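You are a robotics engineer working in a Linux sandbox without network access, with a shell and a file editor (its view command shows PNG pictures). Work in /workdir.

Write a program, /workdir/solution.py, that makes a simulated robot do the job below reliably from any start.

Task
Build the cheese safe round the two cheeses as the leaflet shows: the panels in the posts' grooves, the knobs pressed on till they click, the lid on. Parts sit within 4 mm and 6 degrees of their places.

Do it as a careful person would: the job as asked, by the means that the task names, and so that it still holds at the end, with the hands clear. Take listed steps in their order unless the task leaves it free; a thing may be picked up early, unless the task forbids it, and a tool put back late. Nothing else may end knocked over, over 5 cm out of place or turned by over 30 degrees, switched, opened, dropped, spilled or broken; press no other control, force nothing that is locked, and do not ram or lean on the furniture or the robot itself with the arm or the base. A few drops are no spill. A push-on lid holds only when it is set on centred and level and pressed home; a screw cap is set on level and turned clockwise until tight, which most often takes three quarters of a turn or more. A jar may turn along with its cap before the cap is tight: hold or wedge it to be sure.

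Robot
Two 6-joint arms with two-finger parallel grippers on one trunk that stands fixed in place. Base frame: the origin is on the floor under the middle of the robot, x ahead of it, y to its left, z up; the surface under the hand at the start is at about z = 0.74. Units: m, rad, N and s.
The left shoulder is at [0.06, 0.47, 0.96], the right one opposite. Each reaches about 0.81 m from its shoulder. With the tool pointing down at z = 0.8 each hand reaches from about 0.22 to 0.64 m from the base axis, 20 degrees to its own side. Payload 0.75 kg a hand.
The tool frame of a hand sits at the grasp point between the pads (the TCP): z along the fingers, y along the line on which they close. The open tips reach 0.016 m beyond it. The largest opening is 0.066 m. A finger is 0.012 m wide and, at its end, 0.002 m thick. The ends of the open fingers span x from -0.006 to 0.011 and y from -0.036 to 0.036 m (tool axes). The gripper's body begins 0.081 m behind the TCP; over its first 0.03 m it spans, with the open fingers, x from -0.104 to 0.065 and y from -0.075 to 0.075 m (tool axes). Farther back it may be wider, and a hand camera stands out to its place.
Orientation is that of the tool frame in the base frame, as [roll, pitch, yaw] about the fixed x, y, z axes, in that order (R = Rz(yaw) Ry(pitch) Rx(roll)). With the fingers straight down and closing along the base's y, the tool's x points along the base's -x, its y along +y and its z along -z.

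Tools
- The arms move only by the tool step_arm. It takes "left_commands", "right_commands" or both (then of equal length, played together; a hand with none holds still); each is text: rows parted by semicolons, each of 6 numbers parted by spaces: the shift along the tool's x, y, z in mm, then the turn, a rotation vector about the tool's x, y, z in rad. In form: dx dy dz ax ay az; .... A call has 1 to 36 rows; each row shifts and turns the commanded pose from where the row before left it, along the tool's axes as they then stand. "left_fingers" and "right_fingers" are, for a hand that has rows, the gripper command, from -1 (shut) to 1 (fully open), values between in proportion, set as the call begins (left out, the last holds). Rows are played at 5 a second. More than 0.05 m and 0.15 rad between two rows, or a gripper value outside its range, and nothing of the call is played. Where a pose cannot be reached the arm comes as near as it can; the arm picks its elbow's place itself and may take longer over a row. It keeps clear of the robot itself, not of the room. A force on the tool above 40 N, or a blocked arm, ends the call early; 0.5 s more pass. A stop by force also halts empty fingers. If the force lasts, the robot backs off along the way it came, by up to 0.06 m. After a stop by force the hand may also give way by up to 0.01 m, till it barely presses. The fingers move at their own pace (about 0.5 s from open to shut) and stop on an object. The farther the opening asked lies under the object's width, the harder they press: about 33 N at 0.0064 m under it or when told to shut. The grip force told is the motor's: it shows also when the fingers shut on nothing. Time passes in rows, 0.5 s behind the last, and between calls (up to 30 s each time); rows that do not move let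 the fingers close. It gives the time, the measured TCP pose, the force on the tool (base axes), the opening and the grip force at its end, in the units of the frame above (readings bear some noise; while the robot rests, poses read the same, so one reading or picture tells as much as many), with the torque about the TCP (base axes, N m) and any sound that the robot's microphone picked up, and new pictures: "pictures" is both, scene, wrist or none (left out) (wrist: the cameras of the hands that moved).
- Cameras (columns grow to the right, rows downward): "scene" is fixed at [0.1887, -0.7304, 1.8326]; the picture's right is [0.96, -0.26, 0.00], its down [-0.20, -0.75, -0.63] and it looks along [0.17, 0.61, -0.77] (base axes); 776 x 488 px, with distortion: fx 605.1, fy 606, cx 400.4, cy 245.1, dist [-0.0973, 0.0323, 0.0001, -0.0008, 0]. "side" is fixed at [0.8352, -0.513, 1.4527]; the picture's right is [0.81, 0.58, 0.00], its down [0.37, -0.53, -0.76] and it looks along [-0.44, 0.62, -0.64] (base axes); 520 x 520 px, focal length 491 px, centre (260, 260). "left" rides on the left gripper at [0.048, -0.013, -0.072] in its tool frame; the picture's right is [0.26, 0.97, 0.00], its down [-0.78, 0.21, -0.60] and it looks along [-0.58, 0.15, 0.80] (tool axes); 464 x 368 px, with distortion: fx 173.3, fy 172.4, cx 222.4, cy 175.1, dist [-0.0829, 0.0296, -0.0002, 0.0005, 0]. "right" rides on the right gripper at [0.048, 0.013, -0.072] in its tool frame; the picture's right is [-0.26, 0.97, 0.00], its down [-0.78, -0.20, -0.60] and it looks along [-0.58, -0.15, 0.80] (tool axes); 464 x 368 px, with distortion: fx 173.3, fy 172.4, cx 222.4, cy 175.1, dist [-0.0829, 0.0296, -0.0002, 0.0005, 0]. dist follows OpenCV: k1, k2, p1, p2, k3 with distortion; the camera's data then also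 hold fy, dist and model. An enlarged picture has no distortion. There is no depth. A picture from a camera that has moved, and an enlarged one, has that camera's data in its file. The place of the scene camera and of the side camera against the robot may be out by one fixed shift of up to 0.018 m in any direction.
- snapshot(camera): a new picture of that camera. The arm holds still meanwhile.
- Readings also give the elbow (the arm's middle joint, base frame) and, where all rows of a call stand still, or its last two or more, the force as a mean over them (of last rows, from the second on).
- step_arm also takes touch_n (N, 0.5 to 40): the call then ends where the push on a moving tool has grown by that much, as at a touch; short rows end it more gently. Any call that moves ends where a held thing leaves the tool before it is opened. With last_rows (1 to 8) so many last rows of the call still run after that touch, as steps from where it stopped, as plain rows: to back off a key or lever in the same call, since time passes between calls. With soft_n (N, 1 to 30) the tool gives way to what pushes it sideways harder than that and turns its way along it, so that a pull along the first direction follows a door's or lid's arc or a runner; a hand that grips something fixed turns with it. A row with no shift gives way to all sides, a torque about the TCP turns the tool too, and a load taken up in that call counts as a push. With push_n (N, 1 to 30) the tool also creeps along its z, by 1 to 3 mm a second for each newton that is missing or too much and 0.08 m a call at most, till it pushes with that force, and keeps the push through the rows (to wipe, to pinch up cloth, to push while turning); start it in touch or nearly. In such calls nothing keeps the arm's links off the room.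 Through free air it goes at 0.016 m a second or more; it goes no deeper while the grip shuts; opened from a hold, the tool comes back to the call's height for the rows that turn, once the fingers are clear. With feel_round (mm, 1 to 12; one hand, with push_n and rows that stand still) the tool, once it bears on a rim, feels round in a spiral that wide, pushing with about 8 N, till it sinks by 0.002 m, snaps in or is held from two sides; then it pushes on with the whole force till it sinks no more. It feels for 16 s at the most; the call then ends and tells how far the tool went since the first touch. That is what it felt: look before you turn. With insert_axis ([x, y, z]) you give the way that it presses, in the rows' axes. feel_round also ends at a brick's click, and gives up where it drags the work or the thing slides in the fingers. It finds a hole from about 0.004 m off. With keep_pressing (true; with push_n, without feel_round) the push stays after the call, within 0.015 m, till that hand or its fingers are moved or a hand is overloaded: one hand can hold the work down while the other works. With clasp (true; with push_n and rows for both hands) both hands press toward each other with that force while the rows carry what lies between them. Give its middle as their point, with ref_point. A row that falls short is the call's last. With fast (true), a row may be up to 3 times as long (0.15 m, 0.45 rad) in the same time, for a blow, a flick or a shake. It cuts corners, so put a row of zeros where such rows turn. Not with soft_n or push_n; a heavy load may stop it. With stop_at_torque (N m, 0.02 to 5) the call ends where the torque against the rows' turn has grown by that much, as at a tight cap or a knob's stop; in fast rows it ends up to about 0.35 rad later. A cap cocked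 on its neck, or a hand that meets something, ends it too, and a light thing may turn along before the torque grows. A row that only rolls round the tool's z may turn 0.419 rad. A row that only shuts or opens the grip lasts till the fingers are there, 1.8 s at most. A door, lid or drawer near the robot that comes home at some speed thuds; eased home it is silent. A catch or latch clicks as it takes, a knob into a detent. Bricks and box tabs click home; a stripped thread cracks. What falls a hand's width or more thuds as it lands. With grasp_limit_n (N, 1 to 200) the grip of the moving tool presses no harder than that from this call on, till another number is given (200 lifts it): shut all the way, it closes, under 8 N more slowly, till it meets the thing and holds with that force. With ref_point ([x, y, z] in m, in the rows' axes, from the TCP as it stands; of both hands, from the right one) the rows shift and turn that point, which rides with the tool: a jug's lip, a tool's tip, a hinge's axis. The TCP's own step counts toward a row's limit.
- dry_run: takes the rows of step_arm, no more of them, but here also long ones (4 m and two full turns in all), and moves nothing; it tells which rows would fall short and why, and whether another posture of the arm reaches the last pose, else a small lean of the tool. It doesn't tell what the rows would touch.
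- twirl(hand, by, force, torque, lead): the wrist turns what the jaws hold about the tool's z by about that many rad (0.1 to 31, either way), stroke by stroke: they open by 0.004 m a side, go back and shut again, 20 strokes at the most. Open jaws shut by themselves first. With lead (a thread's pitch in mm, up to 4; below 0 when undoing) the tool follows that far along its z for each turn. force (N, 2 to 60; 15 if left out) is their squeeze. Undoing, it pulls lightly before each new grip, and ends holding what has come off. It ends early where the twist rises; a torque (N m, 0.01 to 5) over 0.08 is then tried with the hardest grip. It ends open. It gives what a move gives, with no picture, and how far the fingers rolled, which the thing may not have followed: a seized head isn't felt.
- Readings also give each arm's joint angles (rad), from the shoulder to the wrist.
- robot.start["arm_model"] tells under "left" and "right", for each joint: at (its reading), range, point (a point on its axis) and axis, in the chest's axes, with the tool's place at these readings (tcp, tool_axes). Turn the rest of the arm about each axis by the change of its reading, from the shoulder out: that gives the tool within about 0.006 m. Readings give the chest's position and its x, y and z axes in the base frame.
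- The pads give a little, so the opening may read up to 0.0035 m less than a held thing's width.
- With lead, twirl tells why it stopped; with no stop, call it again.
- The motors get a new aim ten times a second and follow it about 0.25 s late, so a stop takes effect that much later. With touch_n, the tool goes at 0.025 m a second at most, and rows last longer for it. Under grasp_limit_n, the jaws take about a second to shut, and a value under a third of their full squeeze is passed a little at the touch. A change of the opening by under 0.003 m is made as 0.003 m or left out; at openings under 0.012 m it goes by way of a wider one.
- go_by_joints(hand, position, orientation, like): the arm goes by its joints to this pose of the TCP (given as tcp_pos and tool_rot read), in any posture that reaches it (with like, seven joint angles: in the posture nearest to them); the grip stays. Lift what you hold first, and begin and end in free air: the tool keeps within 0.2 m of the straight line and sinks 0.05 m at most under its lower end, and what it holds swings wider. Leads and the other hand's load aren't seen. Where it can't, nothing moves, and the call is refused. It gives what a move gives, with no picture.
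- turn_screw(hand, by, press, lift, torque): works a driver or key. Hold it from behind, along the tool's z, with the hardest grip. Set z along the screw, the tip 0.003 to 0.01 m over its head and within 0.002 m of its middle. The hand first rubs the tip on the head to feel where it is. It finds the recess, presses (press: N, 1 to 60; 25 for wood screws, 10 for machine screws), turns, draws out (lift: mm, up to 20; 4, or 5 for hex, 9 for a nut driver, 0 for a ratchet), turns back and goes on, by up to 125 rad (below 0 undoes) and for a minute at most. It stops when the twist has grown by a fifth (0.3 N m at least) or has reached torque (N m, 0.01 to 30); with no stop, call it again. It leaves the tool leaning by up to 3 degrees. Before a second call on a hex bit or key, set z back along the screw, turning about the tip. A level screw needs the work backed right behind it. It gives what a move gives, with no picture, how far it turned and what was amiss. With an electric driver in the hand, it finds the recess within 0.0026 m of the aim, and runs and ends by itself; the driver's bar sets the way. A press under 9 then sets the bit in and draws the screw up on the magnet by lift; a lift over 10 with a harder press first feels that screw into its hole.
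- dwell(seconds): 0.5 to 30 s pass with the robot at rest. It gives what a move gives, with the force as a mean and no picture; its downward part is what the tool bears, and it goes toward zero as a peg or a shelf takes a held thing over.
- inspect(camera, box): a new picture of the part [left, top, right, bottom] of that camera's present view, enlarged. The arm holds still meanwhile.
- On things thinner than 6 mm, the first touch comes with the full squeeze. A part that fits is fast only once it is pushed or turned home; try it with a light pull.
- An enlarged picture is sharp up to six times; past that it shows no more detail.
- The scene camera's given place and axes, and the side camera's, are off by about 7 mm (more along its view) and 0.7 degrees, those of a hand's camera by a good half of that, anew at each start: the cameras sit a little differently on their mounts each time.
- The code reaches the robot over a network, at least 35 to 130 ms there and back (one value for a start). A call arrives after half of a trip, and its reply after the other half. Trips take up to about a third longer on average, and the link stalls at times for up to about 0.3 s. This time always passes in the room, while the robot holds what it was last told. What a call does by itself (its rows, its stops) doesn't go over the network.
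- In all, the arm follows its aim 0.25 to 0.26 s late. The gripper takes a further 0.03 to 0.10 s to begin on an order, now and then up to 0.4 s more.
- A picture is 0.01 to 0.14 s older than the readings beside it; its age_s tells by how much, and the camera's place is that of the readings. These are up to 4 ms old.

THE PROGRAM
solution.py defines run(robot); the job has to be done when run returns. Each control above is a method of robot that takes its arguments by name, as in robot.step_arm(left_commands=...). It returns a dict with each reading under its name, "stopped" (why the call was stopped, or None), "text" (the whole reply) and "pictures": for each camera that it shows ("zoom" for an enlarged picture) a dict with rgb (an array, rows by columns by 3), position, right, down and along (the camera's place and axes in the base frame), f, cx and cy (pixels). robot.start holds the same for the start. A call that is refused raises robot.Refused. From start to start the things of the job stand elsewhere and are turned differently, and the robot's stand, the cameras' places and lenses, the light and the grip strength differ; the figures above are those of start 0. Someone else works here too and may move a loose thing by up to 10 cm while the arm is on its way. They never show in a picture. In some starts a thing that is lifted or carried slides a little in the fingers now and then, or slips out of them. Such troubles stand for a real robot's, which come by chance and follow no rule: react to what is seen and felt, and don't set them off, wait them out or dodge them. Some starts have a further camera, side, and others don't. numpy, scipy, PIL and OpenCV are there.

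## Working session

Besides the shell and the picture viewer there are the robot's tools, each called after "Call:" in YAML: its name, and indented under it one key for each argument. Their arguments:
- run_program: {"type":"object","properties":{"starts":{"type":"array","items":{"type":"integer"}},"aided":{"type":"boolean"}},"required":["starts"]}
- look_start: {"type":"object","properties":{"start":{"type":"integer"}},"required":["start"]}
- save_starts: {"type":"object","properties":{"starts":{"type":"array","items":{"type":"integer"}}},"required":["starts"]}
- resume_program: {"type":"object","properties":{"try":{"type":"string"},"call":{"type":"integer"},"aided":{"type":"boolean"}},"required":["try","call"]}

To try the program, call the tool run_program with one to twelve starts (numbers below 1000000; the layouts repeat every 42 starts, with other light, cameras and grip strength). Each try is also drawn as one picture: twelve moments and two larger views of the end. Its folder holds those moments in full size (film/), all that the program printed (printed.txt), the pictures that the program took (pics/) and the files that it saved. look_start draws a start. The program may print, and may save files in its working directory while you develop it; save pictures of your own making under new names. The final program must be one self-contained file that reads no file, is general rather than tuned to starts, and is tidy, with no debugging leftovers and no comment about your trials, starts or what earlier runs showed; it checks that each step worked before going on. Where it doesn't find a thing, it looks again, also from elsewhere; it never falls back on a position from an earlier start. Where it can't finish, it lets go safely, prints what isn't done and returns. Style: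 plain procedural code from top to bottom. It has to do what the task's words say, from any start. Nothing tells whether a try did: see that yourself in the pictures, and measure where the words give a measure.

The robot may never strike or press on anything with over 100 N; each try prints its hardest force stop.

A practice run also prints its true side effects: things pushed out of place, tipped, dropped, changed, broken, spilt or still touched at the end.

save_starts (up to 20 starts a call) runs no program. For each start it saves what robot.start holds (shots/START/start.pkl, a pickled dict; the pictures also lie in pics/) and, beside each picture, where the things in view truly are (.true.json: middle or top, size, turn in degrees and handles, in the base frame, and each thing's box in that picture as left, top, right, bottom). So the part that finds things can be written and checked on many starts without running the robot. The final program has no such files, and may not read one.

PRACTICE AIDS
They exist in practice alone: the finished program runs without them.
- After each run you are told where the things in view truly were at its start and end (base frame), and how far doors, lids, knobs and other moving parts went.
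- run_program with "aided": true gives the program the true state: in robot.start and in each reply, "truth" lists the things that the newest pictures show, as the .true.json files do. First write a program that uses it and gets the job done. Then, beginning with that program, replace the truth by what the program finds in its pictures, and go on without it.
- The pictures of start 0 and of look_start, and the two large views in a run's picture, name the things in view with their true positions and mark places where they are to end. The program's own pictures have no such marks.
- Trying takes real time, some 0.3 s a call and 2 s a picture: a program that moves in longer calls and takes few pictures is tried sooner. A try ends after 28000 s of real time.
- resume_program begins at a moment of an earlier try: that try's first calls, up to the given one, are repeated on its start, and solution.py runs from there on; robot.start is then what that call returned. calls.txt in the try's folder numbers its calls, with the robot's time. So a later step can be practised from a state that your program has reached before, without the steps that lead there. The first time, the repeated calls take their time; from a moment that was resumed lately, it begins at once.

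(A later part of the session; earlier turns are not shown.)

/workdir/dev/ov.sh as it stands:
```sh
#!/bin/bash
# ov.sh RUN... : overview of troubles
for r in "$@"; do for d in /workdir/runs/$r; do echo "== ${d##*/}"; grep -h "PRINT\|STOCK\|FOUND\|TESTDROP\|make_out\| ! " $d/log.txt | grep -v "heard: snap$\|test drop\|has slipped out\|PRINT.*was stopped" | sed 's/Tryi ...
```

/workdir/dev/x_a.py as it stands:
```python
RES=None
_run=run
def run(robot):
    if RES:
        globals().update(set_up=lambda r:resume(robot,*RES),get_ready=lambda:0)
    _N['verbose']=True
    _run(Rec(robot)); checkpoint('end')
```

```bash
cd /workdir; cat dev/src/90_job.py dev/src/95_run.py
```

```text
# ---------------------------------------------------------------- the job

def cheapest(options):
    """The option whose plan (its first item) costs least."""
    return min(options, key=lambda option: option[0][0])


def inspect_posts():
    """Finds which way the grooves of the posts in the rack face."""
    for post in loose('post'):
        if not post.get('turned'):
            park('right')
            top = apply(post['pose'], np.array([0, 0, 0.116]))
            travel('left', gaze(top + unit((SHOULDER['left'] - top) * (1, 1, 0)) * 0.02 + (0, 0, 0.17), top, 'left', 0.0))
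            rest('left')
            group = group_of(root_thing(post))
            locate(group, 'left', close_ups(['left'], group))
            pictures = close_ups(['left'], [post])
            set_pose(post, fit_freely(post, pictures, 'left', post['pose'], [2 * MM] * 3 + [0.02, 0.02, 0.08])['pose'])
            post['turned'] = turn_to_grooves(post, pictures) > 3


def lasting(thing, site):
    """What stands round a thing once the safe is up at the site."""
    return shapes_of([t for t in all_but([thing]) if t['on'] is None and t['kind'] not in ('base', 'frame', 'cheese', 'saucer')]) + [(WHOLE_SAFE, site)]


def shut_in(thing, site):
    return thing['kind'] == 'knob' and taking_cost(thing, lasting(thing, site)) > 2.5


def passing_places():
    """The room that has to stay free for passing the cheeses from the right hand to the left."""
    among = shapes_of([t for t in THINGS if t['kind'] not in ROUND + ('base', 'frame')])
    among += shapes_of([t for t in loose('knob') if plan_carry('left', t, among=among)[0] > 2.5])
    spots = [plan_set_down('right', t, among=among)[2] for t in loose('cheese') if plan_carry('left', t, among=among)[0] > 2.5]
    return [(PASSING_PLACE, spot) for spot in spots if spot is not None]


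def move_aside(thing, keep_off, site):
    """Stands a thing where it is out of the way and can be taken again."""
    later = lasting(thing, site) if thing['kind'] == 'knob' else None
    for hand in HANDS:
        _, grasp, spot = plan_set_down(hand, thing, keep_off=keep_off, later=later)
        if grasp is not None:
            pick(hand, thing, grasp)
            return set_down(hand, spot)
    raise Trouble('the %s cannot be moved aside' % thing['kind'])


def move_base(keep_off):
    """Slides the base towards the left arm, after moving the frame and whatever else is in the way."""
    base, frame = THINGS[0], loose('frame')[0]
    cost, way, spot = plan_site(base, frame, keep_off, 0.009)
    if cost > 7:
        cost, way, spot = min((cost - 1, way, spot), plan_site(base, frame, keep_off, 0.002, (-0.3, 0.3)), key=lambda plan: plan[0])
    if not way:
        raise Trouble('there is no site for the base')
    small, keep_off = [t for kind in ROUND for t in loose(kind)], keep_off + swept(way, 0.004) + [(SHAPE['frame'], spot)]
    if spot is not frame['pose']:
        for thing in [t for t in small if gap_between([t], keep_off[-1:]) < 0.012]:
            move_aside(thing, keep_off, way[-1])
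        grasp = plan_carry('left', frame, [spot], LIFT)[1]
        if grasp is None:
            raise Trouble('the frame cannot be moved aside')
        pick('left', frame, grasp)
        set_down('left', spot)
    for thing in small:
        if (brushes(outline_of([thing]), way) or shut_in(thing, way[-1])) and taking_cost(thing) < 3:
            move_aside(thing, keep_off, way[-1])
    for site in way[1:]:
        slide('left', base, plan_slide(base, site), site)


def draw_rack_away(kind):
    """Draws a rack a little way off from a part that it shuts in."""
    _, rack, site, room, blocking = min((plan_rack_shift(t) for t in loose(kind)), key=lambda plan: plan[0])
    if rack is None:
        raise Trouble('no way to bring a %s into place' % kind)
    for thing in blocking:
        move_aside(thing, room + passing_places(), THINGS[0]['pose'])
    rack.setdefault('own place', resting_pose(rack))
    slide(*plan_rack_slide(rack, site)[1:], site)


def draw_racks_back(kind):
    """Brings racks that were drawn away back to their own places, once they shut in no part there."""
    for rack in [t for t in THINGS if 'own place' in t and displacement(t, t['own place']) > 0.025]:
        group, site = group_of(rack), rack['own place']
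        moved = [dict(t, pose=site @ inv(rack['pose']) @ t['pose']) for t in group]
        free = all(taking_cost(t, shapes_of(all_but(group + [t]) + moved)) < 4 for t in loose(kind) if not t['on'])
        if free and gap_between(moved, shapes_of(all_but(group))) > 5 * MM:
            cost, *how = plan_rack_slide(rack, site)
            if cost < np.inf:
                slide(*how, site)


def make_room(kind):
    """Moves the base where the seats for the saucers, or after them those for all other parts, are out of reach."""
    base = THINGS[0]
    draw_racks_back(kind)
    if kind == 'saucer' and any(taking_cost(dict(loose(kind)[0], pose=T, on=base), hands=['left']) > 2.5 for T in free_seats(kind)):
        move_base(passing_places())
    if kind in ('cheese', 'post', 'panel') and (LINK['site'] is None or displacement(base, LINK['site']) > 0.03):
        keep_off = passing_places()
        for _ in range(2):
            if reach_cost(base['pose']) > 4 or base['pose'][1, 3] < LINK['middle'] + 0.12:
                move_base(keep_off)
        for knob in loose('knob'):
            if (shut_in(knob, base['pose']) or gap_between([knob], keep_off) < 0) and taking_cost(knob) < np.inf:
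                move_aside(knob, keep_off, base['pose'])
        LINK['site'] = base['pose']


def fetch(kind):
    """Gets a part into a hand that can set it into a free seat, if need be by way of the other hand.  Gives the hand."""
    seats = free_seats(kind)
    if kind == 'post':
        inspect_posts()
    (cost, grasp), hand, thing = cheapest((plan_carry(hand, t, seats), hand, t) for hand in HANDS for t in loose(kind))
    if kind == 'panel' and cost > 1.5:
        (other, first, second, meeting), panel = cheapest((plan_handover('right', t, seats), t) for t in loose(kind))
        if other + 0.7 < cost:
            pick('right', panel, first)
            hand_over('right', panel, second, meeting)
            return 'left'
    elif kind != 'post' and cost > 2.5:
        (other, first, spot), giver, part = cheapest((plan_set_down(giver, t, seats), giver, t) for t in loose(kind) for giver in HANDS)
        if other + 1 < cost:
            pick(giver, part, first)
            set_down(giver, spot)
            hand, thing = 'left', part
            cost, grasp = plan_carry(hand, thing, seats)
    if grasp is None:
        draw_rack_away(kind)
        return fetch(kind)
    pick(hand, thing, grasp)
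    return hand


def put_in(hand):
    """Sets the held part into its place in the safe and checks it."""
    thing = ARM[hand]['held']
    LINK['heard'] = ''
    seat = set_into(hand, THINGS[0], free_seats(thing['kind']), size_of(thing, 'rise'), size_of(thing, 'entry'))
    check_seat(hand, thing, seat)
    for _ in range(3):
        if thing['kind'] == 'knob' and not clicked():
            press_home(hand, thing)
            check_seat(hand, thing, seat)
    thing['clicked'] = clicked()


def put_away(hand):
    """Sets the held thing back into its rack, or on a free spot of the table nearby."""
    thing = ARM[hand]['held']
    if thing['home']:
        return set_into(hand, thing['home'][0], slots_of(thing), LIFT, 17 * MM)
    half = np.abs(SHAPE[thing['kind']]['corners'][:, :2]).max()
    spots, room = table_spots(0.6 * half - 0.018, 0.012, shapes_of(all_but([thing])), half + 0.01)
    liking = norm(spots - thing['pose'][:3, 3]) + 8 * np.maximum(0, half + 0.04 - room)
    spots = spots[np.argsort(liking)[:300]]
    for limit, spot, turn in itertools.product((3, 8), spots, (0, 0.2, -0.2, 0.4, -0.4) if half > 0.05 else (0,)):
        T = pose(rz(yaw_of(thing['pose']) + turn), spot)
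        if gap_between([new_thing(thing['kind'], T)], shapes_of(all_but([thing]))) > 8 * MM and table_goal(hand, T)[0] < limit:
            return set_down(hand, T)
    if not len(spots):
        raise Trouble('there is no room to set the %s down' % thing['kind'])
    lay_down(hand, spots[0])


def pick_up_fallen(thing):
    """Takes a thing that lies askew with a grasp that lets it be set upright."""
    upright = slots_of(thing) or [shift(*middle_of(thing)[:2], TABLE) @ turn for turn in turns(4)]
    for slack in (0.0, 0.05):
        plans = [(best_grasp(thing, stance_of(hand, thing, LIFT, slack=slack), thing['pose'], stance_of(hand, thing, LIFT, []), upright), hand)
                 for hand in HANDS]
        (_, grasp), hand = cheapest(plans)
        if grasp is not None:
            return pick(hand, thing, grasp)
    raise Trouble('the fallen %s cannot be taken' % thing['kind'])


def recover(kind, again):
    """Sorts things out after a step has failed.  A held part is kept if it can go straight in and again is true."""
    for hand in HANDS:
        if ARM[hand]['held']:
            draw_clear(hand)
    take_stock(list(CAMERA))
    while True:
        holder = next((hand for hand in HANDS if ARM[hand]['held']), None)
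        thing = ARM[holder]['held'] if holder else next((t for t in THINGS if t['lost'] or t['askew']), None)
        if thing is None:
            return
        if holder:
            in_order = again and thing['kind'] == kind and not any(t['lost'] or t['askew'] for t in THINGS)
            if in_order and best_goal(holder, free_seats(kind), size_of(thing, 'rise'))[0] < np.inf:
                return
            put_away(holder)
        elif thing['lost']:
            find_again(thing)
        else:
            pick_up_fallen(thing)


def build_in(kind):
    """Brings the parts of one kind into their places, sorting things out and trying again where a step fails."""
    failures = 0
    while loose(kind):
        try:
            if failures:
                recover(kind, failures < 3)
            hand = next((hand for hand in HANDS if ARM[hand]['held']), None)
            if hand is None:
                make_room(kind)
                hand = fetch(kind)
            put_in(hand)
            failures = 0
        except Exception as trouble:
            failures += 1
            if failures > 8:
                raise
            print('Trying again: %s.' % trouble)
def get_ready():
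    """Calibrates the arms and finds the parts, starting afresh where that fails."""
    for attempt in (1, 2, 3):
        try:
            return survey(*calibrate(attempt))
        except Exception as trouble:
            THINGS.clear()
            if attempt == 3:
                raise
            print('Trying again: %s.' % trouble)


def stand_clear(hand):
    """Puts down whatever the hand still holds, as gently as it can, and takes the arm out of the way."""
    if ARM[hand]['held']:
        try:
            put_away(hand)
        except Exception:
            thing = ARM[hand]['held']
            if thing:
                glide(hand, shift(z=TABLE - corners_of([thing])[:, 2].min()) @ tool_at(hand), 0.004, touch_n=12)
                let_go(hand, size_of(thing, 'opening'))
    park(hand)


def left_to_do():
    undone = []
    for kind, seats in SEATS.items():
        missing = len(seats) - sum(t['kind'] == kind and t['seated'] for t in THINGS)
        undone += ['%d of %d %ss not in place' % (missing, len(seats), kind)] * (missing > 0)
    silent = sum(t['kind'] == 'knob' and t['seated'] and not t['clicked'] for t in THINGS)
    return undone + ['%d knobs have not clicked' % silent] * (silent > 0)


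def run(robot):
    try:
        set_up(robot)
        get_ready()
        for kind in SEATS:
            build_in(kind)
    except Exception as trouble:
        print('Giving up: %s.' % trouble)
    for hand in HANDS:
        try:
            stand_clear(hand)
        except Exception as trouble:
            print('The %s arm could not stand clear: %s.' % (hand, trouble))
    undone = left_to_do()
    print('Not done: %s.' % '; '.join(undone) if undone else 'The cheese safe is built.')
```

```bash
cd /workdir; python dev/build.py x_a.py; cat dev/src/85_recover.py
```

```text
2628 lines
imports ok
# ---------------------------------------------------------------- finding what has fallen

def middle_of(thing):
    corners = SHAPE[thing['kind']]['corners']
    return apply(thing['pose'], (corners.min(0) + corners.max(0)) / 2)


def evidence(picture, tint, known):
    """Per pixel: 1 where the colour shows though no known thing has it, about 0 where one has or an arm stands, else -1."""
    view, size = inv(picture['pose']), picture['rgb'].shape[:2]
    alike = np.zeros(size, np.uint8)
    hulls = [(apply(view @ t['pose'], hull), TINT[t['kind']]) for t in known for hull in SHAPE[t['kind']]['hulls']]
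    for corners, colour in sorted(hulls, key=lambda hull: (hull[0] @ view[:3, 2]).max()):
        outline = pixels(picture['lens'], corners)
        if np.abs(outline).max() < 5000:
            same = colour == tint or {colour, tint} == {WOOD, YELLOW}
            cv2.fillConvexPoly(alike, cv2.convexHull(np.round(outline).astype(np.int32)), int(same))
    margin = int(4 * MM * picture['lens']['f'][0] / (picture['pose'][2, 3] - TABLE)) + 1
    alike = cv2.dilate(alike, np.ones((2 * margin + 1,) * 2, np.uint8))
    arms = np.kron(~free_of_robot(picture), np.ones((8, 8), bool))[:size[0], :size[1]]
    return np.maximum(colours(picture)[..., tint] * np.where(alike, 1.15, 2) - 1, np.where(arms, -0.15, -1))


def fresh_edges(picture, tint, known):
    """Per direction (8 of them) and pixel: how near an edge of the colour runs that no known thing accounts for."""
    across, down = (cv2.Sobel(blurred(picture, 0), -1, *order) for order in ((1, 0), (0, 1)))
    doubled = ((across + 1j * down) ** 2).sum(2)
    reach = 2 * MM * picture['lens']['f'][0] / (picture['pose'][2, 3] - TABLE) + 0.5
    disc = cv2.getStructuringElement(cv2.MORPH_ELLIPSE, (2 * int(reach + 0.5) + 1,) * 2)
    strength = np.interp(np.abs(doubled) ** 0.5, (1.5, 3.5), (0, 1)) * cv2.dilate(colours(picture)[..., tint], np.ones((5, 5), np.uint8))
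    strength *= np.kron(free_of_robot(picture), np.ones((8, 8)))[:doubled.shape[0], :doubled.shape[1]]
    _, uv, normal, _ = edge_samples(shapes_of(known), picture, [], 20000)
    layers = []
    for turn in np.exp(-2j * np.pi * np.arange(8) / 8):
        u, v = uv[((normal @ (1, 1j)) ** 2 * turn).real > 0.6].round().astype(int).T
        old = np.zeros(doubled.shape, np.uint8)
        old[v, u] = 1
        layer = strength * np.interp(np.abs(np.angle(doubled * turn)), (0.4, 0.7), (1, 0)) * (cv2.dilate(old, disc, iterations=2) == 0)
        layers.append(cv2.GaussianBlur(cv2.dilate(layer.astype(np.float32), disc), (0, 0), reach))
    return np.array(layers)


def lattice(low, high, count):
    """About so many points, or fewer if 4 mm apart, that fill a box evenly, and their spacing."""
    step = max(4 * MM, (np.prod(np.subtract(high, low)) / count) ** (1 / 3))
    return np.stack(np.meshgrid(*[np.arange(a, b, step) for a, b in zip(low, high)], indexing='ij'), -1), step


def support_for(thing, views, low, high):
    """A function that tells how well the views bear out that points between two corners of space belong to the thing.

    It may also be told which way the thing's edges run there.
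    """
    known, (cells, step) = all_but([thing]), lattice(low, high, 4e4)
    scene, flat, size, tint = solids(shapes_of(known)), cells.reshape(-1, 3), cells.shape[:3], TINT[thing['kind']]
    taken = (distances(flat, scene) < -2 * MM).reshape(size)
    maps = [(view, evidence(view, tint, known), fresh_edges(view, tint, known) * (thing['kind'] not in ROUND),
             np.concatenate([hidden(part, view['pose'][:3, 3], scene) for part in np.array_split(flat, 20)]).reshape(size))
            for view in views]

    def support(points, ways=None):
        cell = tuple(np.clip(np.round((points - low) / step), 0, np.subtract(size, 1)).astype(int).T)
        total = 0
        for view, colour, edges, shade in maps:
            uv = pixels(view['lens'], apply(inv(view['pose']), points))
            within = inside(view['lens'], uv, 0)
            u, v = np.round(uv * within[:, None]).astype(int).T
            if ways is None:
                edge = edges[:, v, u].max(0)
            else:
                along = pixels(view['lens'], apply(inv(view['pose']), points + MM * ways)) - uv
                edge = edges[np.round(np.arctan2(along[:, 0], -along[:, 1]) * 8 / np.pi).astype(int) % 8, v, u]
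            total += within * np.where(shade[cell], np.clip(colour[v, u], -0.15, 0.15), colour[v, u] + 1.5 * edge)
        return np.where(taken[cell] | (points[:, 2] < TABLE - 4 * MM), -1, total / len(views))
    return support


def likely_poses(thing, views, low, high, count):
    """Poses, in any attitude, in which a thing between two corners of space fits its colour and edges best in all views."""
    shape, random, support = SHAPE[thing['kind']], np.random.default_rng(len(views)), support_for(thing, views, low, high)
    grid = lattice(low, high, 2e5)[0].reshape(-1, 3)
    grid = grid[np.argsort(-support(grid))[:3000]]
    weight = np.exp(6 * support(grid))
    edges = shape['edges'][shape['tint'] == TINT[thing['kind']]]
    length = norm(edges[:, 1] - edges[:, 0])
    edges, middle = edges[random.choice(len(edges), 70, p=length / length.sum())], middle_of(new_thing(thing['kind'], np.eye(4)))
    skin = edges[:, 0] + random.random((70, 1)) * (edges[:, 1] - edges[:, 0]) - MM * unit(edges[:, 2] + edges[:, 3]) - middle
    R, ways = Rotation.random(1500, random).as_matrix(), unit(edges[:, 1] - edges[:, 0])
    p = grid[random.choice(len(grid), len(R), p=weight / weight.sum())] - np.einsum('nij,nj->ni', R, random.choice(skin, len(R)))
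    score, radius = np.full(len(R), -np.inf), norm(skin).max()
    for spread in radius * np.geomspace(0.45, 0.015, 140):
        trial_R = Rotation.from_rotvec(random.normal(0, spread / radius, p.shape)).as_matrix() @ R
        trial_p = p + random.normal(0, spread / 2, p.shape)
        turned = [(part @ trial_R.transpose(0, 2, 1) + offset).reshape(-1, 3) for part, offset in ((skin, trial_p[:, None]), (ways, 0))]
        value = support(*turned).reshape(len(p), -1).mean(1)
        better = value > score
        R[better], p[better], score[better] = trial_R[better], trial_p[better], value[better]
        keep = np.argsort(-score)[:max(120, int(0.98 * len(p)))]
        R, p, score = R[keep], p[keep], score[keep]
    found = []
    for T in (pose(turn, place) @ shift(*-middle) for turn, place in zip(R, p)):
        if len(found) < count and all(displacement(new_thing(thing['kind'], T), other) > 0.25 * radius for other in found):
            found.append(T)
    return found


def views_round(point, height, points=None):
    """Pictures of a place from the fixed cameras and from three sides with the nearer hand, enlarged round any points."""
    hand = min(HANDS, key=lambda h: norm((point - SHOULDER[h])[:2]) + (ARM[h]['held'] is not None))
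    park(OTHER[hand])
    views, toward = [], unit((SHOULDER[hand] - point) * (1, 1, 0))
    for turn in (0, 1.4, -1.4):
        for rise, back in itertools.product((0, 0.05, 0.1, 0.16), (0, 0.06)):
            eye = point + rz(turn) @ toward * 0.45 * height + back * toward + (0, 0, height + rise)
            q = joints_for(hand, gaze(eye, point, hand, 0.0))
            if q is not None and room_at(hand, q, hand_points(OPENING), obstacles(hand)) > 0.025:
                travel(hand, tool_at(hand, q), None if ARM[hand]['held'] else OPENING)
                rest(hand)
                views += [take_picture(name, points) for name in [hand] + fixed_cameras() * (turn == 0)]
                break
    return hand, [view for view in views if view]


def make_out(thing, point):
    """Looks closely at a place and fits the thing there, however it lies.  Tells whether it is there."""
    size = np.ptp(SHAPE[thing['kind']]['corners'], axis=0).max()
    low, high = np.maximum(point - 0.7 * size - 0.015, (0, -1, TABLE)), point + 0.7 * size + 0.015
    hand, views = views_round(point, 0.13 + 0.6 * size, block(low, high))
    middle = shift(*middle_of(new_thing(thing['kind'], np.eye(4))))
    starts = likely_poses(thing, views, low, high, 10)
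    starts += [T @ middle @ pose(ry(np.pi)) @ inv(middle) for T in starts]
    starts = [T for T in starts if T[2, 2] > dict(frame=0, panel=0, cheese=-0.6).get(thing['kind'], -2)]
    starts += [T for T in free_seats(thing['kind']) + slots_of(thing) + [thing['pose']] if norm(T[:3, 3] - point) < size]
    fits, others = [], shapes_of(all_but([thing]))

    def best_of(starts, slack, widths):
        for T in starts:
            fit = fit_edges([(SHAPE[thing['kind']], T)], views, T @ middle, [slack] * 3 + [1.6 * slack / size] * 3, others, widths, hand)
            fit['pose'] = fit['motion'] @ T
            if convincing(fit) and gap_between([new_thing(thing['kind'], fit['pose'])], others + [ROOM['table']]) > -6 * MM:
                fits.append(fit)
        most = max([fit['count'] for fit in fits], default=0)
        return max(fits, key=lambda fit: merit_of(fit) * min(1, 1.5 * fit['count'] / most))['pose'] if fits else None

    T = best_of(starts, 5 * MM, (5, 4) + FINE[:5])
    if T is not None and thing['kind'] == 'post':
        T = best_of([T @ turn for turn in turns(4)[1:]], 3 * MM, FINE[:5])
        T = best_of([T @ flip @ shift(z=z) for flip in (np.eye(4), middle @ pose(rz(np.pi / 2) @ rx(np.pi)) @ inv(middle))
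                     for z in np.arange(-42, 43, 7) * MM], 3 * MM, FINE[:5])
    if T is not None:
        thing['pose'] = T
    return T is not None


def find_again(thing):
    """Searches for a thing that has fallen or is not where it was: first nearby, then on the whole table."""
    group, before, last = group_of(thing), thing['pose'], middle_of(thing)
    for jitter in (None, 0.0, 0.05, -0.04):
        views = views_round(last, 0.3)[1] if jitter is None else look_round(jitter)
        area = around(last, 0.2) if jitter is None else WHOLE_TABLE
        if thing['kind'] not in SEATS:
            thing['lost'] = not find_group(group, views, area, all_but(group))
        else:
            places = []
            for T in likely_poses(thing, views, (*area[:2], TABLE), (*area[2:], TABLE + 0.2), 12):
                place = middle_of(new_thing(thing['kind'], T))
                places += [place] * all(norm(place - other) > 0.04 for other in places)
            thing['lost'] = not any(make_out(thing, place) for place in places[:2] + [last] * (jitter is None))
        if not thing['lost']:
            break
    else:
        raise Trouble('the %s is not found' % thing['kind'])
    if any(displacement(thing, T) < 8 * MM for T in slots_of(thing)):
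        thing['on'] = thing['home'][0]
    elif displacement(thing, before) > 8 * MM:
        thing['on'] = None
    thing['askew'] = not thing['on'] and (lean_of(thing['pose']) > 0.06 or abs(thing['pose'][2, 3] - TABLE) > 6 * MM)
    if thing['kind'] == 'post':
        turn_to_grooves(thing, close_ups(list(CAMERA), [thing]))
```

Call:
run_program:
  starts: [28,29,30,31,32,33,34,35,36,37]
  aided: true

```text
start 28: the program ran to its end; ended at 1860 s after 1428 calls; force stops 0; side effects: none; picture: runs/027_start28/film.png
truly, at the start (base frame, m): cheese safe base middle [0.482, 0.043, 0.754], turned -94.0 degrees; grooved corner post middle [0.34, 0.361, 0.823], turned -88.0 degrees; grooved corner post middle [0.343, 0.305, 0.823], turned -178.0 degrees; grooved corner post middle [0.345, 0.249, 0.823], turned -178.0 degrees; grooved corner post middle [0.347, 0.193, 0.823], turned 2.0 degrees; gauze panel middle [0.339, -0.217, 0.802], turned -91.0 degrees; gauze panel middle [0.381, -0.217, 0.802], turned -91.0 degrees; gauze panel middle [0.423, -0.218, 0.802], turned -91.0 degrees; gauze panel middle [0.465, -0.218, 0.802], turned -91.0 degrees; small clay saucer middle [0.324, 0.454, 0.75], turned -120.0 degrees; small hard cheese middle [0.417, -0.425, 0.762], turned -176.0 degrees; small clay saucer middle [0.446, 0.483, 0.75], turned -55.0 degrees; small hard cheese middle [0.601, -0.369, 0.762], turned 49.0 degrees; top frame middle [0.537, 0.292, 0.746], turned -72.0 degrees; green safe lid middle [0.605, -0.191, 0.758], turned -4.0 degrees; red corner knob middle [0.313, 0.097, 0.751], turned -94.0 degrees
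truly, at the end (base frame, m): cheese safe base middle [0.492, 0.261, 0.754], turned -88.0 degrees; grooved corner post middle [0.58, 0.179, 0.829], turned 92.0 degrees; grooved corner post middle [0.575, 0.349, 0.829], turned -178.0 degrees; grooved corner post middle [0.405, 0.343, 0.829], turned -88.0 degrees; grooved corner post middle [0.41, 0.174, 0.829], turned 2.0 degrees; gauze panel middle [0.578, 0.265, 0.825], turned 92.0 degrees; gauze panel middle [0.407, 0.259, 0.825], turned -88.0 degrees; gauze panel middle [0.496, 0.176, 0.825], turned 2.0 degrees; gauze panel middle [0.49, 0.347, 0.825], turned 2.0 degrees; small clay saucer middle [0.461, 0.291, 0.76], turned 114.0 degrees; small hard cheese middle [0.525, 0.232, 0.777], turned 175.0 degrees; small clay saucer middle [0.523, 0.231, 0.76], turned -29.0 degrees; small hard cheese middle [0.461, 0.29, 0.777], turned 43.0 degrees; top frame middle [0.493, 0.261, 0.89], turned 2.0 degrees; green safe lid middle [0.605, -0.191, 0.758], turned -4.0 degrees; red corner knob middle [0.574, 0.349, 0.907], turned -51.0 degrees
Giving up: no way to bring a knob into place.
Not done: 1 of 4 knobs not in place; 1 of 1 lids not in place.

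start 29: the program ran to its end; ended at 2085 s after 1598 calls; force stops 0; side effects: none; picture: runs/027_start29/film.png
truly, at the start (base frame, m): cheese safe base middle [0.538, 0.048, 0.754], turned -93.0 degrees; grooved corner post middle [0.378, 0.363, 0.823], turned -96.0 degrees; grooved corner post middle [0.373, 0.308, 0.823], turned 174.0 degrees; grooved corner post middle [0.367, 0.252, 0.823], turned 174.0 degrees; grooved corner post middle [0.362, 0.196, 0.823], turned -6.0 degrees; gauze panel middle [0.315, -0.232, 0.802], turned -81.0 degrees; gauze panel middle [0.357, -0.226, 0.802], turned -81.0 degrees; gauze panel middle [0.398, -0.22, 0.802], turned -81.0 degrees; gauze panel middle [0.44, -0.214, 0.802], turned -81.0 degrees; small clay saucer middle [0.443, 0.504, 0.75], turned -102.0 degrees; small hard cheese middle [0.323, -0.438, 0.762], turned -97.0 degrees; small clay saucer middle [0.561, 0.473, 0.75], turned 91.0 degrees; small hard cheese middle [0.449, -0.402, 0.762], turned 148.0 degrees; top frame middle [0.574, 0.294, 0.746], turned -90.0 degrees; green safe lid middle [0.574, -0.189, 0.758], turned -173.0 degrees; red corner knob middle [0.32, 0.105, 0.751], turned 85.0 degrees
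truly, at the end (base frame, m): cheese safe base middle [0.506, 0.269, 0.754], turned -95.0 degrees; grooved corner post middle [0.582, 0.176, 0.829], turned 84.0 degrees; grooved corner post middle [0.598, 0.345, 0.829], turned 175.0 degrees; grooved corner post middle [0.429, 0.361, 0.829], turned -96.0 degrees; grooved corner post middle [0.413, 0.192, 0.829], turned -6.0 degrees; gauze panel middle [0.591, 0.261, 0.825], turned -95.0 degrees; gauze panel middle [0.421, 0.277, 0.825], turned -95.0 degrees; gauze panel middle [0.497, 0.184, 0.825], turned -5.0 degrees; gauze panel middle [0.513, 0.353, 0.825], turned -5.0 degrees; small clay saucer middle [0.477, 0.301, 0.76], turned -174.0 degrees; small hard cheese middle [0.534, 0.235, 0.777], turned 6.0 degrees; small clay saucer middle [0.532, 0.236, 0.76], turned -6.0 degrees; top frame middle [0.506, 0.268, 0.89], turned -95.0 degrees; green safe lid middle [0.506, 0.269, 0.907], turned 175.0 degrees; red corner knob middle [0.598, 0.345, 0.907], turned 80.0 degrees; red corner knob middle [0.413, 0.192, 0.907], turned -8.0 degrees
The cheese safe is built.

start 30: the program ran to its end; ended at 1786 s after 1473 calls; force stops 0; side effects: none; picture: runs/027_start30/film.png
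truly, at the start (base frame, m): cheese safe base middle [0.47, 0.14, 0.754], turned -89.0 degrees; grooved corner post middle [0.323, 0.514, 0.823], turned -80.0 degrees; grooved corner post middle [0.332, 0.459, 0.823], turned -170.0 degrees; grooved corner post middle [0.342, 0.403, 0.823], turned -170.0 degrees; grooved corner post middle [0.351, 0.348, 0.823], turned 10.0 degrees; gauze panel middle [0.337, -0.073, 0.802], turned -88.0 degrees; gauze panel middle [0.379, -0.071, 0.802], turned -88.0 degrees; gauze panel middle [0.421, -0.07, 0.802], turned -88.0 degrees; gauze panel middle [0.463, -0.068, 0.802], turned -88.0 degrees; small clay saucer middle [0.403, 0.692, 0.75], turned 123.0 degrees; small hard cheese middle [0.338, -0.285, 0.762], turned -83.0 degrees; small clay saucer middle [0.538, 0.629, 0.75], turned -144.0 degrees; small hard cheese middle [0.477, -0.235, 0.762], turned -148.0 degrees; top frame middle [0.622, 0.413, 0.746], turned 95.0 degrees; green safe lid middle [0.625, -0.051, 0.758], turned -89.0 degrees; red corner knob middle [0.348, 0.286, 0.751], turned 6.0 degrees
truly, at the end (base frame, m): cheese safe base middle [0.49, 0.409, 0.754], turned -81.0 degrees; grooved corner post middle [0.587, 0.338, 0.829], turned 99.0 degrees; grooved corner post middle [0.394, 0.48, 0.829], turned -81.0 degrees; grooved corner post middle [0.42, 0.312, 0.829], turned 8.0 degrees; gauze panel middle [0.477, 0.493, 0.825], turned 9.0 degrees; gauze panel middle [0.504, 0.325, 0.825], turned 9.0 degrees; gauze panel middle [0.575, 0.423, 0.825], turned -81.0 degrees; gauze panel middle [0.407, 0.396, 0.825], turned -81.0 degrees; small clay saucer middle [0.456, 0.435, 0.76], turned 122.0 degrees; small hard cheese middle [0.527, 0.384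, 0.777], turned 18.0 degrees; small clay saucer middle [0.524, 0.382, 0.76], turned 172.0 degrees; small hard cheese middle [0.455, 0.434, 0.777], turned -147.0 degrees; top frame middle [0.49, 0.408, 0.89], turned -171.0 degrees; green safe lid middle [0.49, 0.407, 0.907], turned -81.0 degrees; red corner knob middle [0.587, 0.338, 0.907], turned -161.0 degrees; red corner knob middle [0.561, 0.506, 0.907], turned 96.0 degrees
The cheese safe is built.

start 31: the program ran to its end; ended at 1807 s after 1364 calls; force stops 0; side effects: none; picture: runs/027_start31/film.png
truly, at the start (base frame, m): cheese safe base middle [0.428, 0.08, 0.754], turned -93.0 degrees; grooved corner post middle [0.326, 0.423, 0.823], turned -89.0 degrees; grooved corner post middle [0.327, 0.367, 0.823], turned -179.0 degrees; grooved corner post middle [0.328, 0.311, 0.823], turned -179.0 degrees; grooved corner post middle [0.329, 0.255, 0.823], turned 1.0 degrees; gauze panel middle [0.283, -0.159, 0.802], turned -93.0 degrees; gauze panel middle [0.325, -0.162, 0.802], turned -93.0 degrees; gauze panel middle [0.367, -0.164, 0.802], turned -93.0 degrees; gauze panel middle [0.409, -0.166, 0.802], turned -93.0 degrees; small clay saucer middle [0.337, 0.601, 0.75], turned -147.0 degrees; small hard cheese middle [0.523, -0.282, 0.762], turned -177.0 degrees; small clay saucer middle [0.577, 0.581, 0.75], turned 36.0 degrees; small hard cheese middle [0.302, -0.332, 0.762], turned -72.0 degrees; top frame middle [0.52, 0.365, 0.746], turned -86.0 degrees; green safe lid middle [0.53, -0.128, 0.758], turned -90.0 degrees; red corner knob middle [0.293, 0.118, 0.751], turned -101.0 degrees
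truly, at the end (base frame, m): cheese safe base middle [0.472, 0.346, 0.754], turned -89.0 degrees; grooved corner post middle [0.388, 0.26, 0.829], turned 0.0 degrees; grooved corner post middle [0.556, 0.432, 0.829], turned -180.0 degrees; grooved corner post middle [0.386, 0.431, 0.829], turned -89.0 degrees; grooved corner post middle [0.557, 0.262, 0.829], turned 91.0 degrees; gauze panel middle [0.472, 0.261, 0.825], turned 0.0 degrees; gauze panel middle [0.557, 0.348, 0.825], turned -89.0 degrees; gauze panel middle [0.387, 0.346, 0.825], turned -89.0 degrees; gauze panel middle [0.47, 0.431, 0.825], turned 1.0 degrees; small clay saucer middle [0.44, 0.377, 0.76], turned 101.0 degrees; small hard cheese middle [0.441, 0.377, 0.777], turned -145.0 degrees; small clay saucer middle [0.502, 0.315, 0.76], turned -13.0 degrees; small hard cheese middle [0.504, 0.315, 0.777], turned 24.0 degrees; top frame middle [0.472, 0.346, 0.89], turned -90.0 degrees; green safe lid middle [0.472, 0.346, 0.907], turned -90.0 degrees; red corner knob middle [0.556, 0.432, 0.907], turned -27.0 degrees
The cheese safe is built.

start 32: the program ran to its end; ended at 1835 s after 1425 calls; force stops 0; side effects: none; picture: runs/027_start32/film.png
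truly, at the start (base frame, m): cheese safe base middle [0.473, 0.152, 0.754], turned -88.0 degrees; grooved corner post middle [0.37, 0.519, 0.823], turned -91.0 degrees; grooved corner post middle [0.369, 0.463, 0.823], turned 179.0 degrees; grooved corner post middle [0.368, 0.407, 0.823], turned 179.0 degrees; grooved corner post middle [0.367, 0.351, 0.823], turned -1.0 degrees; gauze panel middle [0.351, -0.061, 0.802], turned -92.0 degrees; gauze panel middle [0.393, -0.062, 0.802], turned -92.0 degrees; gauze panel middle [0.435, -0.064, 0.802], turned -92.0 degrees; gauze panel middle [0.477, -0.065, 0.802], turned -92.0 degrees; small clay saucer middle [0.393, 0.707, 0.75], turned -104.0 degrees; small hard cheese middle [0.364, -0.206, 0.762], turned -14.0 degrees; small clay saucer middle [0.496, 0.583, 0.75], turned -65.0 degrees; small hard cheese middle [0.378, -0.332, 0.762], turned -74.0 degrees; top frame middle [0.556, 0.391, 0.746], turned -99.0 degrees; green safe lid middle [0.648, -0.197, 0.758], turned 5.0 degrees; red corner knob middle [0.306, 0.395, 0.751], turned 61.0 degrees
truly, at the end (base frame, m): cheese safe base middle [0.512, 0.333, 0.754], turned -89.0 degrees; grooved corner post middle [0.595, 0.42, 0.829], turned -179.0 degrees; grooved corner post middle [0.598, 0.25, 0.829], turned 92.0 degrees; grooved corner post middle [0.425, 0.416, 0.829], turned -89.0 degrees; grooved corner post middle [0.428, 0.246, 0.829], turned 1.0 degrees; gauze panel middle [0.509, 0.417, 0.825], turned 1.0 degrees; gauze panel middle [0.513, 0.248, 0.825], turned 1.0 degrees; gauze panel middle [0.427, 0.331, 0.825], turned -89.0 degrees; gauze panel middle [0.596, 0.335, 0.825], turned -89.0 degrees; small hard cheese middle [0.544, 0.303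, 0.777], turned -22.0 degrees; small clay saucer middle [0.543, 0.303, 0.76], turned -114.0 degrees; small hard cheese middle [0.482, 0.363, 0.777], turned 58.0 degrees; top frame middle [0.512, 0.333, 0.89], turned -89.0 degrees; green safe lid middle [0.512, 0.333, 0.907], turned 1.0 degrees; red corner knob middle [0.425, 0.416, 0.907], turned -165.0 degrees; red corner knob middle [0.598, 0.25, 0.907], turned -110.0 degrees
The cheese safe is built.

start 33: the program ran to its end; ended at 1882 s after 1457 calls; force stops 0; side effects: none; picture: runs/027_start33/film.png
truly, at the start (base frame, m): cheese safe base middle [0.44, 0.1, 0.754], turned -90.0 degrees; grooved corner post middle [0.288, 0.384, 0.823], turned -88.0 degrees; grooved corner post middle [0.291, 0.328, 0.823], turned -178.0 degrees; grooved corner post middle [0.293, 0.272, 0.823], turned -178.0 degrees; grooved corner post middle [0.295, 0.216, 0.823], turned 2.0 degrees; gauze panel middle [0.282, -0.128, 0.802], turned -90.0 degrees; gauze panel middle [0.324, -0.128, 0.802], turned -90.0 degrees; gauze panel middle [0.366, -0.128, 0.802], turned -90.0 degrees; gauze panel middle [0.408, -0.128, 0.802], turned -90.0 degrees; small clay saucer middle [0.283, 0.501, 0.75], turned -87.0 degrees; small hard cheese middle [0.325, -0.308, 0.762], turned 99.0 degrees; small clay saucer middle [0.324, 0.614, 0.75], turned -93.0 degrees; small hard cheese middle [0.542, -0.187, 0.762], turned 32.0 degrees; top frame middle [0.502, 0.348, 0.746], turned -90.0 degrees; green safe lid middle [0.696, -0.191, 0.758], turned -4.0 degrees; red corner knob middle [0.313, 0.119, 0.751], turned 91.0 degrees
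truly, at the end (base frame, m): cheese safe base middle [0.447, 0.263, 0.754], turned -88.0 degrees; grooved corner post middle [0.366, 0.175, 0.829], turned 2.0 degrees; grooved corner post middle [0.529, 0.351, 0.829], turned -178.0 degrees; grooved corner post middle [0.359, 0.345, 0.829], turned -88.0 degrees; grooved corner post middle [0.536, 0.182, 0.829], turned 92.0 degrees; gauze panel middle [0.445, 0.348, 0.825], turned 2.0 degrees; gauze panel middle [0.45, 0.178, 0.825], turned 2.0 degrees; gauze panel middle [0.533, 0.267, 0.825], turned -88.0 degrees; gauze panel middle [0.362, 0.26, 0.825], turned -88.0 degrees; small clay saucer middle [0.414, 0.293, 0.76], turned -118.0 degrees; small hard cheese middle [0.416, 0.293, 0.777], turned 51.0 degrees; small clay saucer middle [0.478, 0.233, 0.76], turned -124.0 degrees; small hard cheese middle [0.48, 0.233, 0.777], turned 64.0 degrees; top frame middle [0.447, 0.264, 0.89], turned -88.0 degrees; green safe lid middle [0.447, 0.264, 0.907], turned 2.0 degrees; red corner knob middle [0.366, 0.175, 0.907], turned 91.0 degrees
The cheese safe is built.

start 34: the program ran to its end; ended at 1752 s after 1383 calls; force stops 0; side effects: none; picture: runs/027_start34/film.png
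truly, at the start (base frame, m): cheese safe base middle [0.48, 0.156, 0.754], turned -91.0 degrees; grooved corner post middle [0.345, 0.469, 0.823], turned -90.0 degrees; grooved corner post middle [0.345, 0.413, 0.823], turned 180.0 degrees; grooved corner post middle [0.345, 0.357, 0.823], turned 180.0 degrees; grooved corner post middle [0.345, 0.301, 0.823], turned 0.0 degrees; gauze panel middle [0.328, -0.093, 0.802], turned -96.0 degrees; gauze panel middle [0.369, -0.097, 0.802], turned -96.0 degrees; gauze panel middle [0.411, -0.101, 0.802], turned -96.0 degrees; gauze panel middle [0.453, -0.106, 0.802], turned -96.0 degrees; small clay saucer middle [0.412, 0.585, 0.75], turned 76.0 degrees; small hard cheese middle [0.364, -0.348, 0.762], turned -60.0 degrees; small clay saucer middle [0.594, 0.598, 0.75], turned -14.0 degrees; small hard cheese middle [0.498, -0.305, 0.762], turned -141.0 degrees; top frame middle [0.558, 0.382, 0.746], turned 88.0 degrees; green safe lid middle [0.612, -0.095, 0.758], turned -110.0 degrees; red corner knob middle [0.341, 0.176, 0.751], turned -104.0 degrees
truly, at the end (base frame, m): cheese safe base middle [0.49, 0.341, 0.754], turned -90.0 degrees; grooved corner post middle [0.575, 0.426, 0.829], turned 180.0 degrees; grooved corner post middle [0.574, 0.256, 0.829], turned 90.0 degrees; grooved corner post middle [0.405, 0.427, 0.829], turned -90.0 degrees; grooved corner post middle [0.405, 0.257, 0.829], turned 0.0 degrees; gauze panel middle [0.49, 0.426, 0.825], turned 0.0 degrees; gauze panel middle [0.489, 0.256, 0.825], turned 0.0 degrees; gauze panel middle [0.575, 0.341, 0.825], turned -91.0 degrees; gauze panel middle [0.405, 0.342, 0.825], turned -90.0 degrees; small clay saucer middle [0.459,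 0.373, 0.76], turned -38.0 degrees; small hard cheese middle [0.52, 0.311, 0.777], turned -69.0 degrees; small clay saucer middle [0.519, 0.31, 0.76], turned -66.0 degrees; small hard cheese middle [0.459, 0.374, 0.777], turned -91.0 degrees; top frame middle [0.49, 0.341, 0.89], turned 90.0 degrees; green safe lid middle [0.49, 0.34, 0.907], turned -90.0 degrees; red corner knob middle [0.575, 0.426, 0.907], turned -25.0 degrees
The cheese safe is built.

start 35: the program ran to its end; ended at 2068 s after 1690 calls; force stops 0; side effects: none; picture: runs/027_start35/film.png
truly, at the start (base frame, m): cheese safe base middle [0.477, 0.026, 0.754], turned -88.0 degrees; grooved corner post middle [0.345, 0.369, 0.823], turned -90.0 degrees; grooved corner post middle [0.345, 0.313, 0.823], turned 180.0 degrees; grooved corner post middle [0.345, 0.257, 0.823], turned 180.0 degrees; grooved corner post middle [0.345, 0.201, 0.823], turned 0.0 degrees; gauze panel middle [0.315, -0.211, 0.802], turned -97.0 degrees; gauze panel middle [0.357, -0.216, 0.802], turned -97.0 degrees; gauze panel middle [0.398, -0.222, 0.802], turned -97.0 degrees; gauze panel middle [0.44, -0.227, 0.802], turned -97.0 degrees; small clay saucer middle [0.365, 0.52, 0.75], turned 78.0 degrees; small hard cheese middle [0.377, -0.436, 0.762], turned -177.0 degrees; small clay saucer middle [0.549, 0.481, 0.75], turned -160.0 degrees; small hard cheese middle [0.517, -0.338, 0.762], turned 155.0 degrees; top frame middle [0.53, 0.29, 0.746], turned -90.0 degrees; green safe lid middle [0.636, -0.189, 0.758], turned -83.0 degrees; red corner knob middle [0.316, 0.097, 0.751], turned -73.0 degrees
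truly, at the end (base frame, m): cheese safe base middle [0.488, 0.286, 0.754], turned -89.0 degrees; grooved corner post middle [0.575, 0.203, 0.829], turned 91.0 degrees; grooved corner post middle [0.571, 0.373, 0.829], turned -178.0 degrees; grooved corner post middle [0.401, 0.369, 0.829], turned -89.0 degrees; grooved corner post middle [0.405, 0.199, 0.829], turned 1.0 degrees; gauze panel middle [0.573, 0.287, 0.825], turned 91.0 degrees; gauze panel middle [0.402, 0.284, 0.825], turned -89.0 degrees; gauze panel middle [0.49, 0.201, 0.825], turned 1.0 degrees; gauze panel middle [0.486, 0.371, 0.825], turned 1.0 degrees; small clay saucer middle [0.458, 0.316, 0.76], turned 8.0 degrees; small clay saucer middle [0.518, 0.256, 0.76], turned 90.0 degrees; top frame middle [0.488, 0.286, 0.89], turned -89.0 degrees; green safe lid middle [0.487, 0.285, 0.907], turned 1.0 degrees; red corner knob middle [0.571, 0.373, 0.907], turned -39.0 degrees; red corner knob middle [0.401, 0.369, 0.907], turned 62.0 degrees; red corner knob middle [0.405, 0.199, 0.907], turned 59.0 degrees
The cheese safe is built.

start 36: the program ran to its end; ended at 1969 s after 1567 calls; force stops 0; side effects: none; picture: runs/027_start36/film.png
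truly, at the start (base frame, m): cheese safe base middle [0.5, 0.161, 0.754], turned -96.0 degrees; grooved corner post middle [0.316, 0.491, 0.823], turned -84.0 degrees; grooved corner post middle [0.322, 0.435, 0.823], turned -174.0 degrees; grooved corner post middle [0.328, 0.38, 0.823], turned -174.0 degrees; grooved corner post middle [0.334, 0.324, 0.823], turned 6.0 degrees; gauze panel middle [0.324, -0.076, 0.802], turned -94.0 degrees; gauze panel middle [0.365, -0.079, 0.802], turned -94.0 degrees; gauze panel middle [0.407, -0.082, 0.802], turned -94.0 degrees; gauze panel middle [0.449, -0.085, 0.802], turned -94.0 degrees; small clay saucer middle [0.332, 0.601, 0.75], turned 88.0 degrees; small hard cheese middle [0.343, -0.272, 0.762], turned -65.0 degrees; small clay saucer middle [0.45, 0.616, 0.75], turned 142.0 degrees; small hard cheese middle [0.481, -0.288, 0.762], turned -165.0 degrees; top frame middle [0.532, 0.394, 0.746], turned -90.0 degrees; green safe lid middle [0.587, -0.097, 0.758], turned -78.0 degrees; red corner knob middle [0.347, 0.16, 0.751], turned -117.0 degrees
truly, at the end (base frame, m): cheese safe base middle [0.48, 0.349, 0.754], turned -84.0 degrees; grooved corner post middle [0.557, 0.442, 0.829], turned -174.0 degrees; grooved corner post middle [0.573, 0.272, 0.829], turned 96.0 degrees; grooved corner post middle [0.387, 0.425, 0.829], turned -85.0 degrees; grooved corner post middle [0.404, 0.256, 0.829], turned 6.0 degrees; gauze panel middle [0.471, 0.433, 0.825], turned 6.0 degrees; gauze panel middle [0.488, 0.264, 0.825], turned 6.0 degrees; gauze panel middle [0.395, 0.34, 0.825], turned 95.0 degrees; gauze panel middle [0.564, 0.357, 0.825], turned -84.0 degrees; small clay saucer middle [0.447, 0.376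, 0.76], turned 18.0 degrees; small hard cheese middle [0.447, 0.376, 0.777], turned 69.0 degrees; small clay saucer middle [0.513, 0.321, 0.76], turned 93.0 degrees; small hard cheese middle [0.515, 0.322, 0.777], turned -145.0 degrees; top frame middle [0.48, 0.349, 0.89], turned -84.0 degrees; green safe lid middle [0.48, 0.35, 0.907], turned -85.0 degrees; red corner knob middle [0.557, 0.442, 0.907], turned -29.0 degrees
The cheese safe is built.

start 37: the program ran to its end; ended at 1893 s after 1503 calls; force stops 0; side effects: none; picture: runs/027_start37/film.png
truly, at the start (base frame, m): cheese safe base middle [0.489, 0.154, 0.754], turned -85.0 degrees; grooved corner post middle [0.358, 0.491, 0.823], turned -91.0 degrees; grooved corner post middle [0.356, 0.435, 0.823], turned 179.0 degrees; grooved corner post middle [0.354, 0.379, 0.823], turned 179.0 degrees; grooved corner post middle [0.353, 0.323, 0.823], turned -1.0 degrees; gauze panel middle [0.323, -0.085, 0.802], turned -92.0 degrees; gauze panel middle [0.365, -0.086, 0.802], turned -92.0 degrees; gauze panel middle [0.407, -0.088, 0.802], turned -92.0 degrees; gauze panel middle [0.449, -0.089, 0.802], turned -92.0 degrees; small clay saucer middle [0.346, 0.594, 0.75], turned -133.0 degrees; small hard cheese middle [0.533, -0.243, 0.762], turned -13.0 degrees; small clay saucer middle [0.561, 0.609, 0.75], turned 164.0 degrees; small hard cheese middle [0.414, -0.282, 0.762], turned 43.0 degrees; top frame middle [0.53, 0.404, 0.746], turned -89.0 degrees; green safe lid middle [0.594, -0.071, 0.758], turned -91.0 degrees; red corner knob middle [0.297, 0.068, 0.751], turned -114.0 degrees
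truly, at the end (base frame, m): cheese safe base middle [0.502, 0.319, 0.754], turned -91.0 degrees; grooved corner post middle [0.588, 0.402, 0.829], turned 178.0 degrees; grooved corner post middle [0.584, 0.232, 0.829], turned 89.0 degrees; grooved corner post middle [0.418, 0.406, 0.829], turned -91.0 degrees; grooved corner post middle [0.415, 0.236, 0.829], turned -1.0 degrees; gauze panel middle [0.503, 0.403, 0.825], turned -1.0 degrees; gauze panel middle [0.499, 0.233, 0.825], turned -1.0 degrees; gauze panel middle [0.416, 0.321, 0.825], turned 89.0 degrees; gauze panel middle [0.586, 0.317, 0.825], turned -91.0 degrees; small clay saucer middle [0.471, 0.35, 0.76], turned 110.0 degrees; small hard cheese middle [0.472, 0.351, 0.777], turned -5.0 degrees; small clay saucer middle [0.531, 0.288, 0.76], turned 115.0 degrees; small hard cheese middle [0.535, 0.288, 0.777], turned 112.0 degrees; top frame middle [0.501, 0.318, 0.89], turned -92.0 degrees; green safe lid middle [0.5, 0.318, 0.907], turned -91.0 degrees; red corner knob middle [0.415, 0.236, 0.907], turned -16.0 degrees
The cheese safe is built.
```

```bash
cd /workdir; W=150 N=12 bash dev/ov.sh '027_*'
```

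```text
== 027_start28
1218 1637 STOCK moved [('knob', array([306.5, 90.2, 739. ]))]
1218 1637 PRINT the knob has moved.
1394 1824 PRINT a straight move is out of reach.
1398 1824 PRINT no way to bring a knob into place.
1426 1824 PRINT Giving up: no way to bring a knob into place.
1428 1860 PRINT Not done: 1 of 4 knobs not in place; 1 of 1 lids not in place.
== 027_start29
1598 2085 PRINT The cheese safe is built.
== 027_start30
1473 1786 PRINT The cheese safe is built.
== 027_start31
1364 1807 PRINT The cheese safe is built.
== 027_start32
1425 1835 PRINT The cheese safe is built.
== 027_start33
1457 1882 PRINT The cheese safe is built.
== 027_start34
 227 381 STOCK moved [('frame', array([535.3, 456.2, 740. ]))]
 227 381 PRINT the frame has moved.
1383 1752 PRINT The cheese safe is built.
== 027_start35
 614 841 PRINT the cheese does not sit right.
1690 2068 PRINT The cheese safe is built.
== 027_start36
 189 314 ! step_arm stopped in row 6 (left hand): the held thing left the tool
 217 359 make_out True [365.7 577.1 748.5] ([359.0, 578.0, 750.0], 0)
 217 359 FOUND saucer [364.4 577.6 750.6] lean 0 askew False on None TRUE ([359.0, 578.0, 750.0], 0)
1080 1400 PRINT the panel has moved.
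1567 1969 PRINT The cheese safe is built.
== 027_start37
1503 1893 PRINT The cheese safe is built.
```

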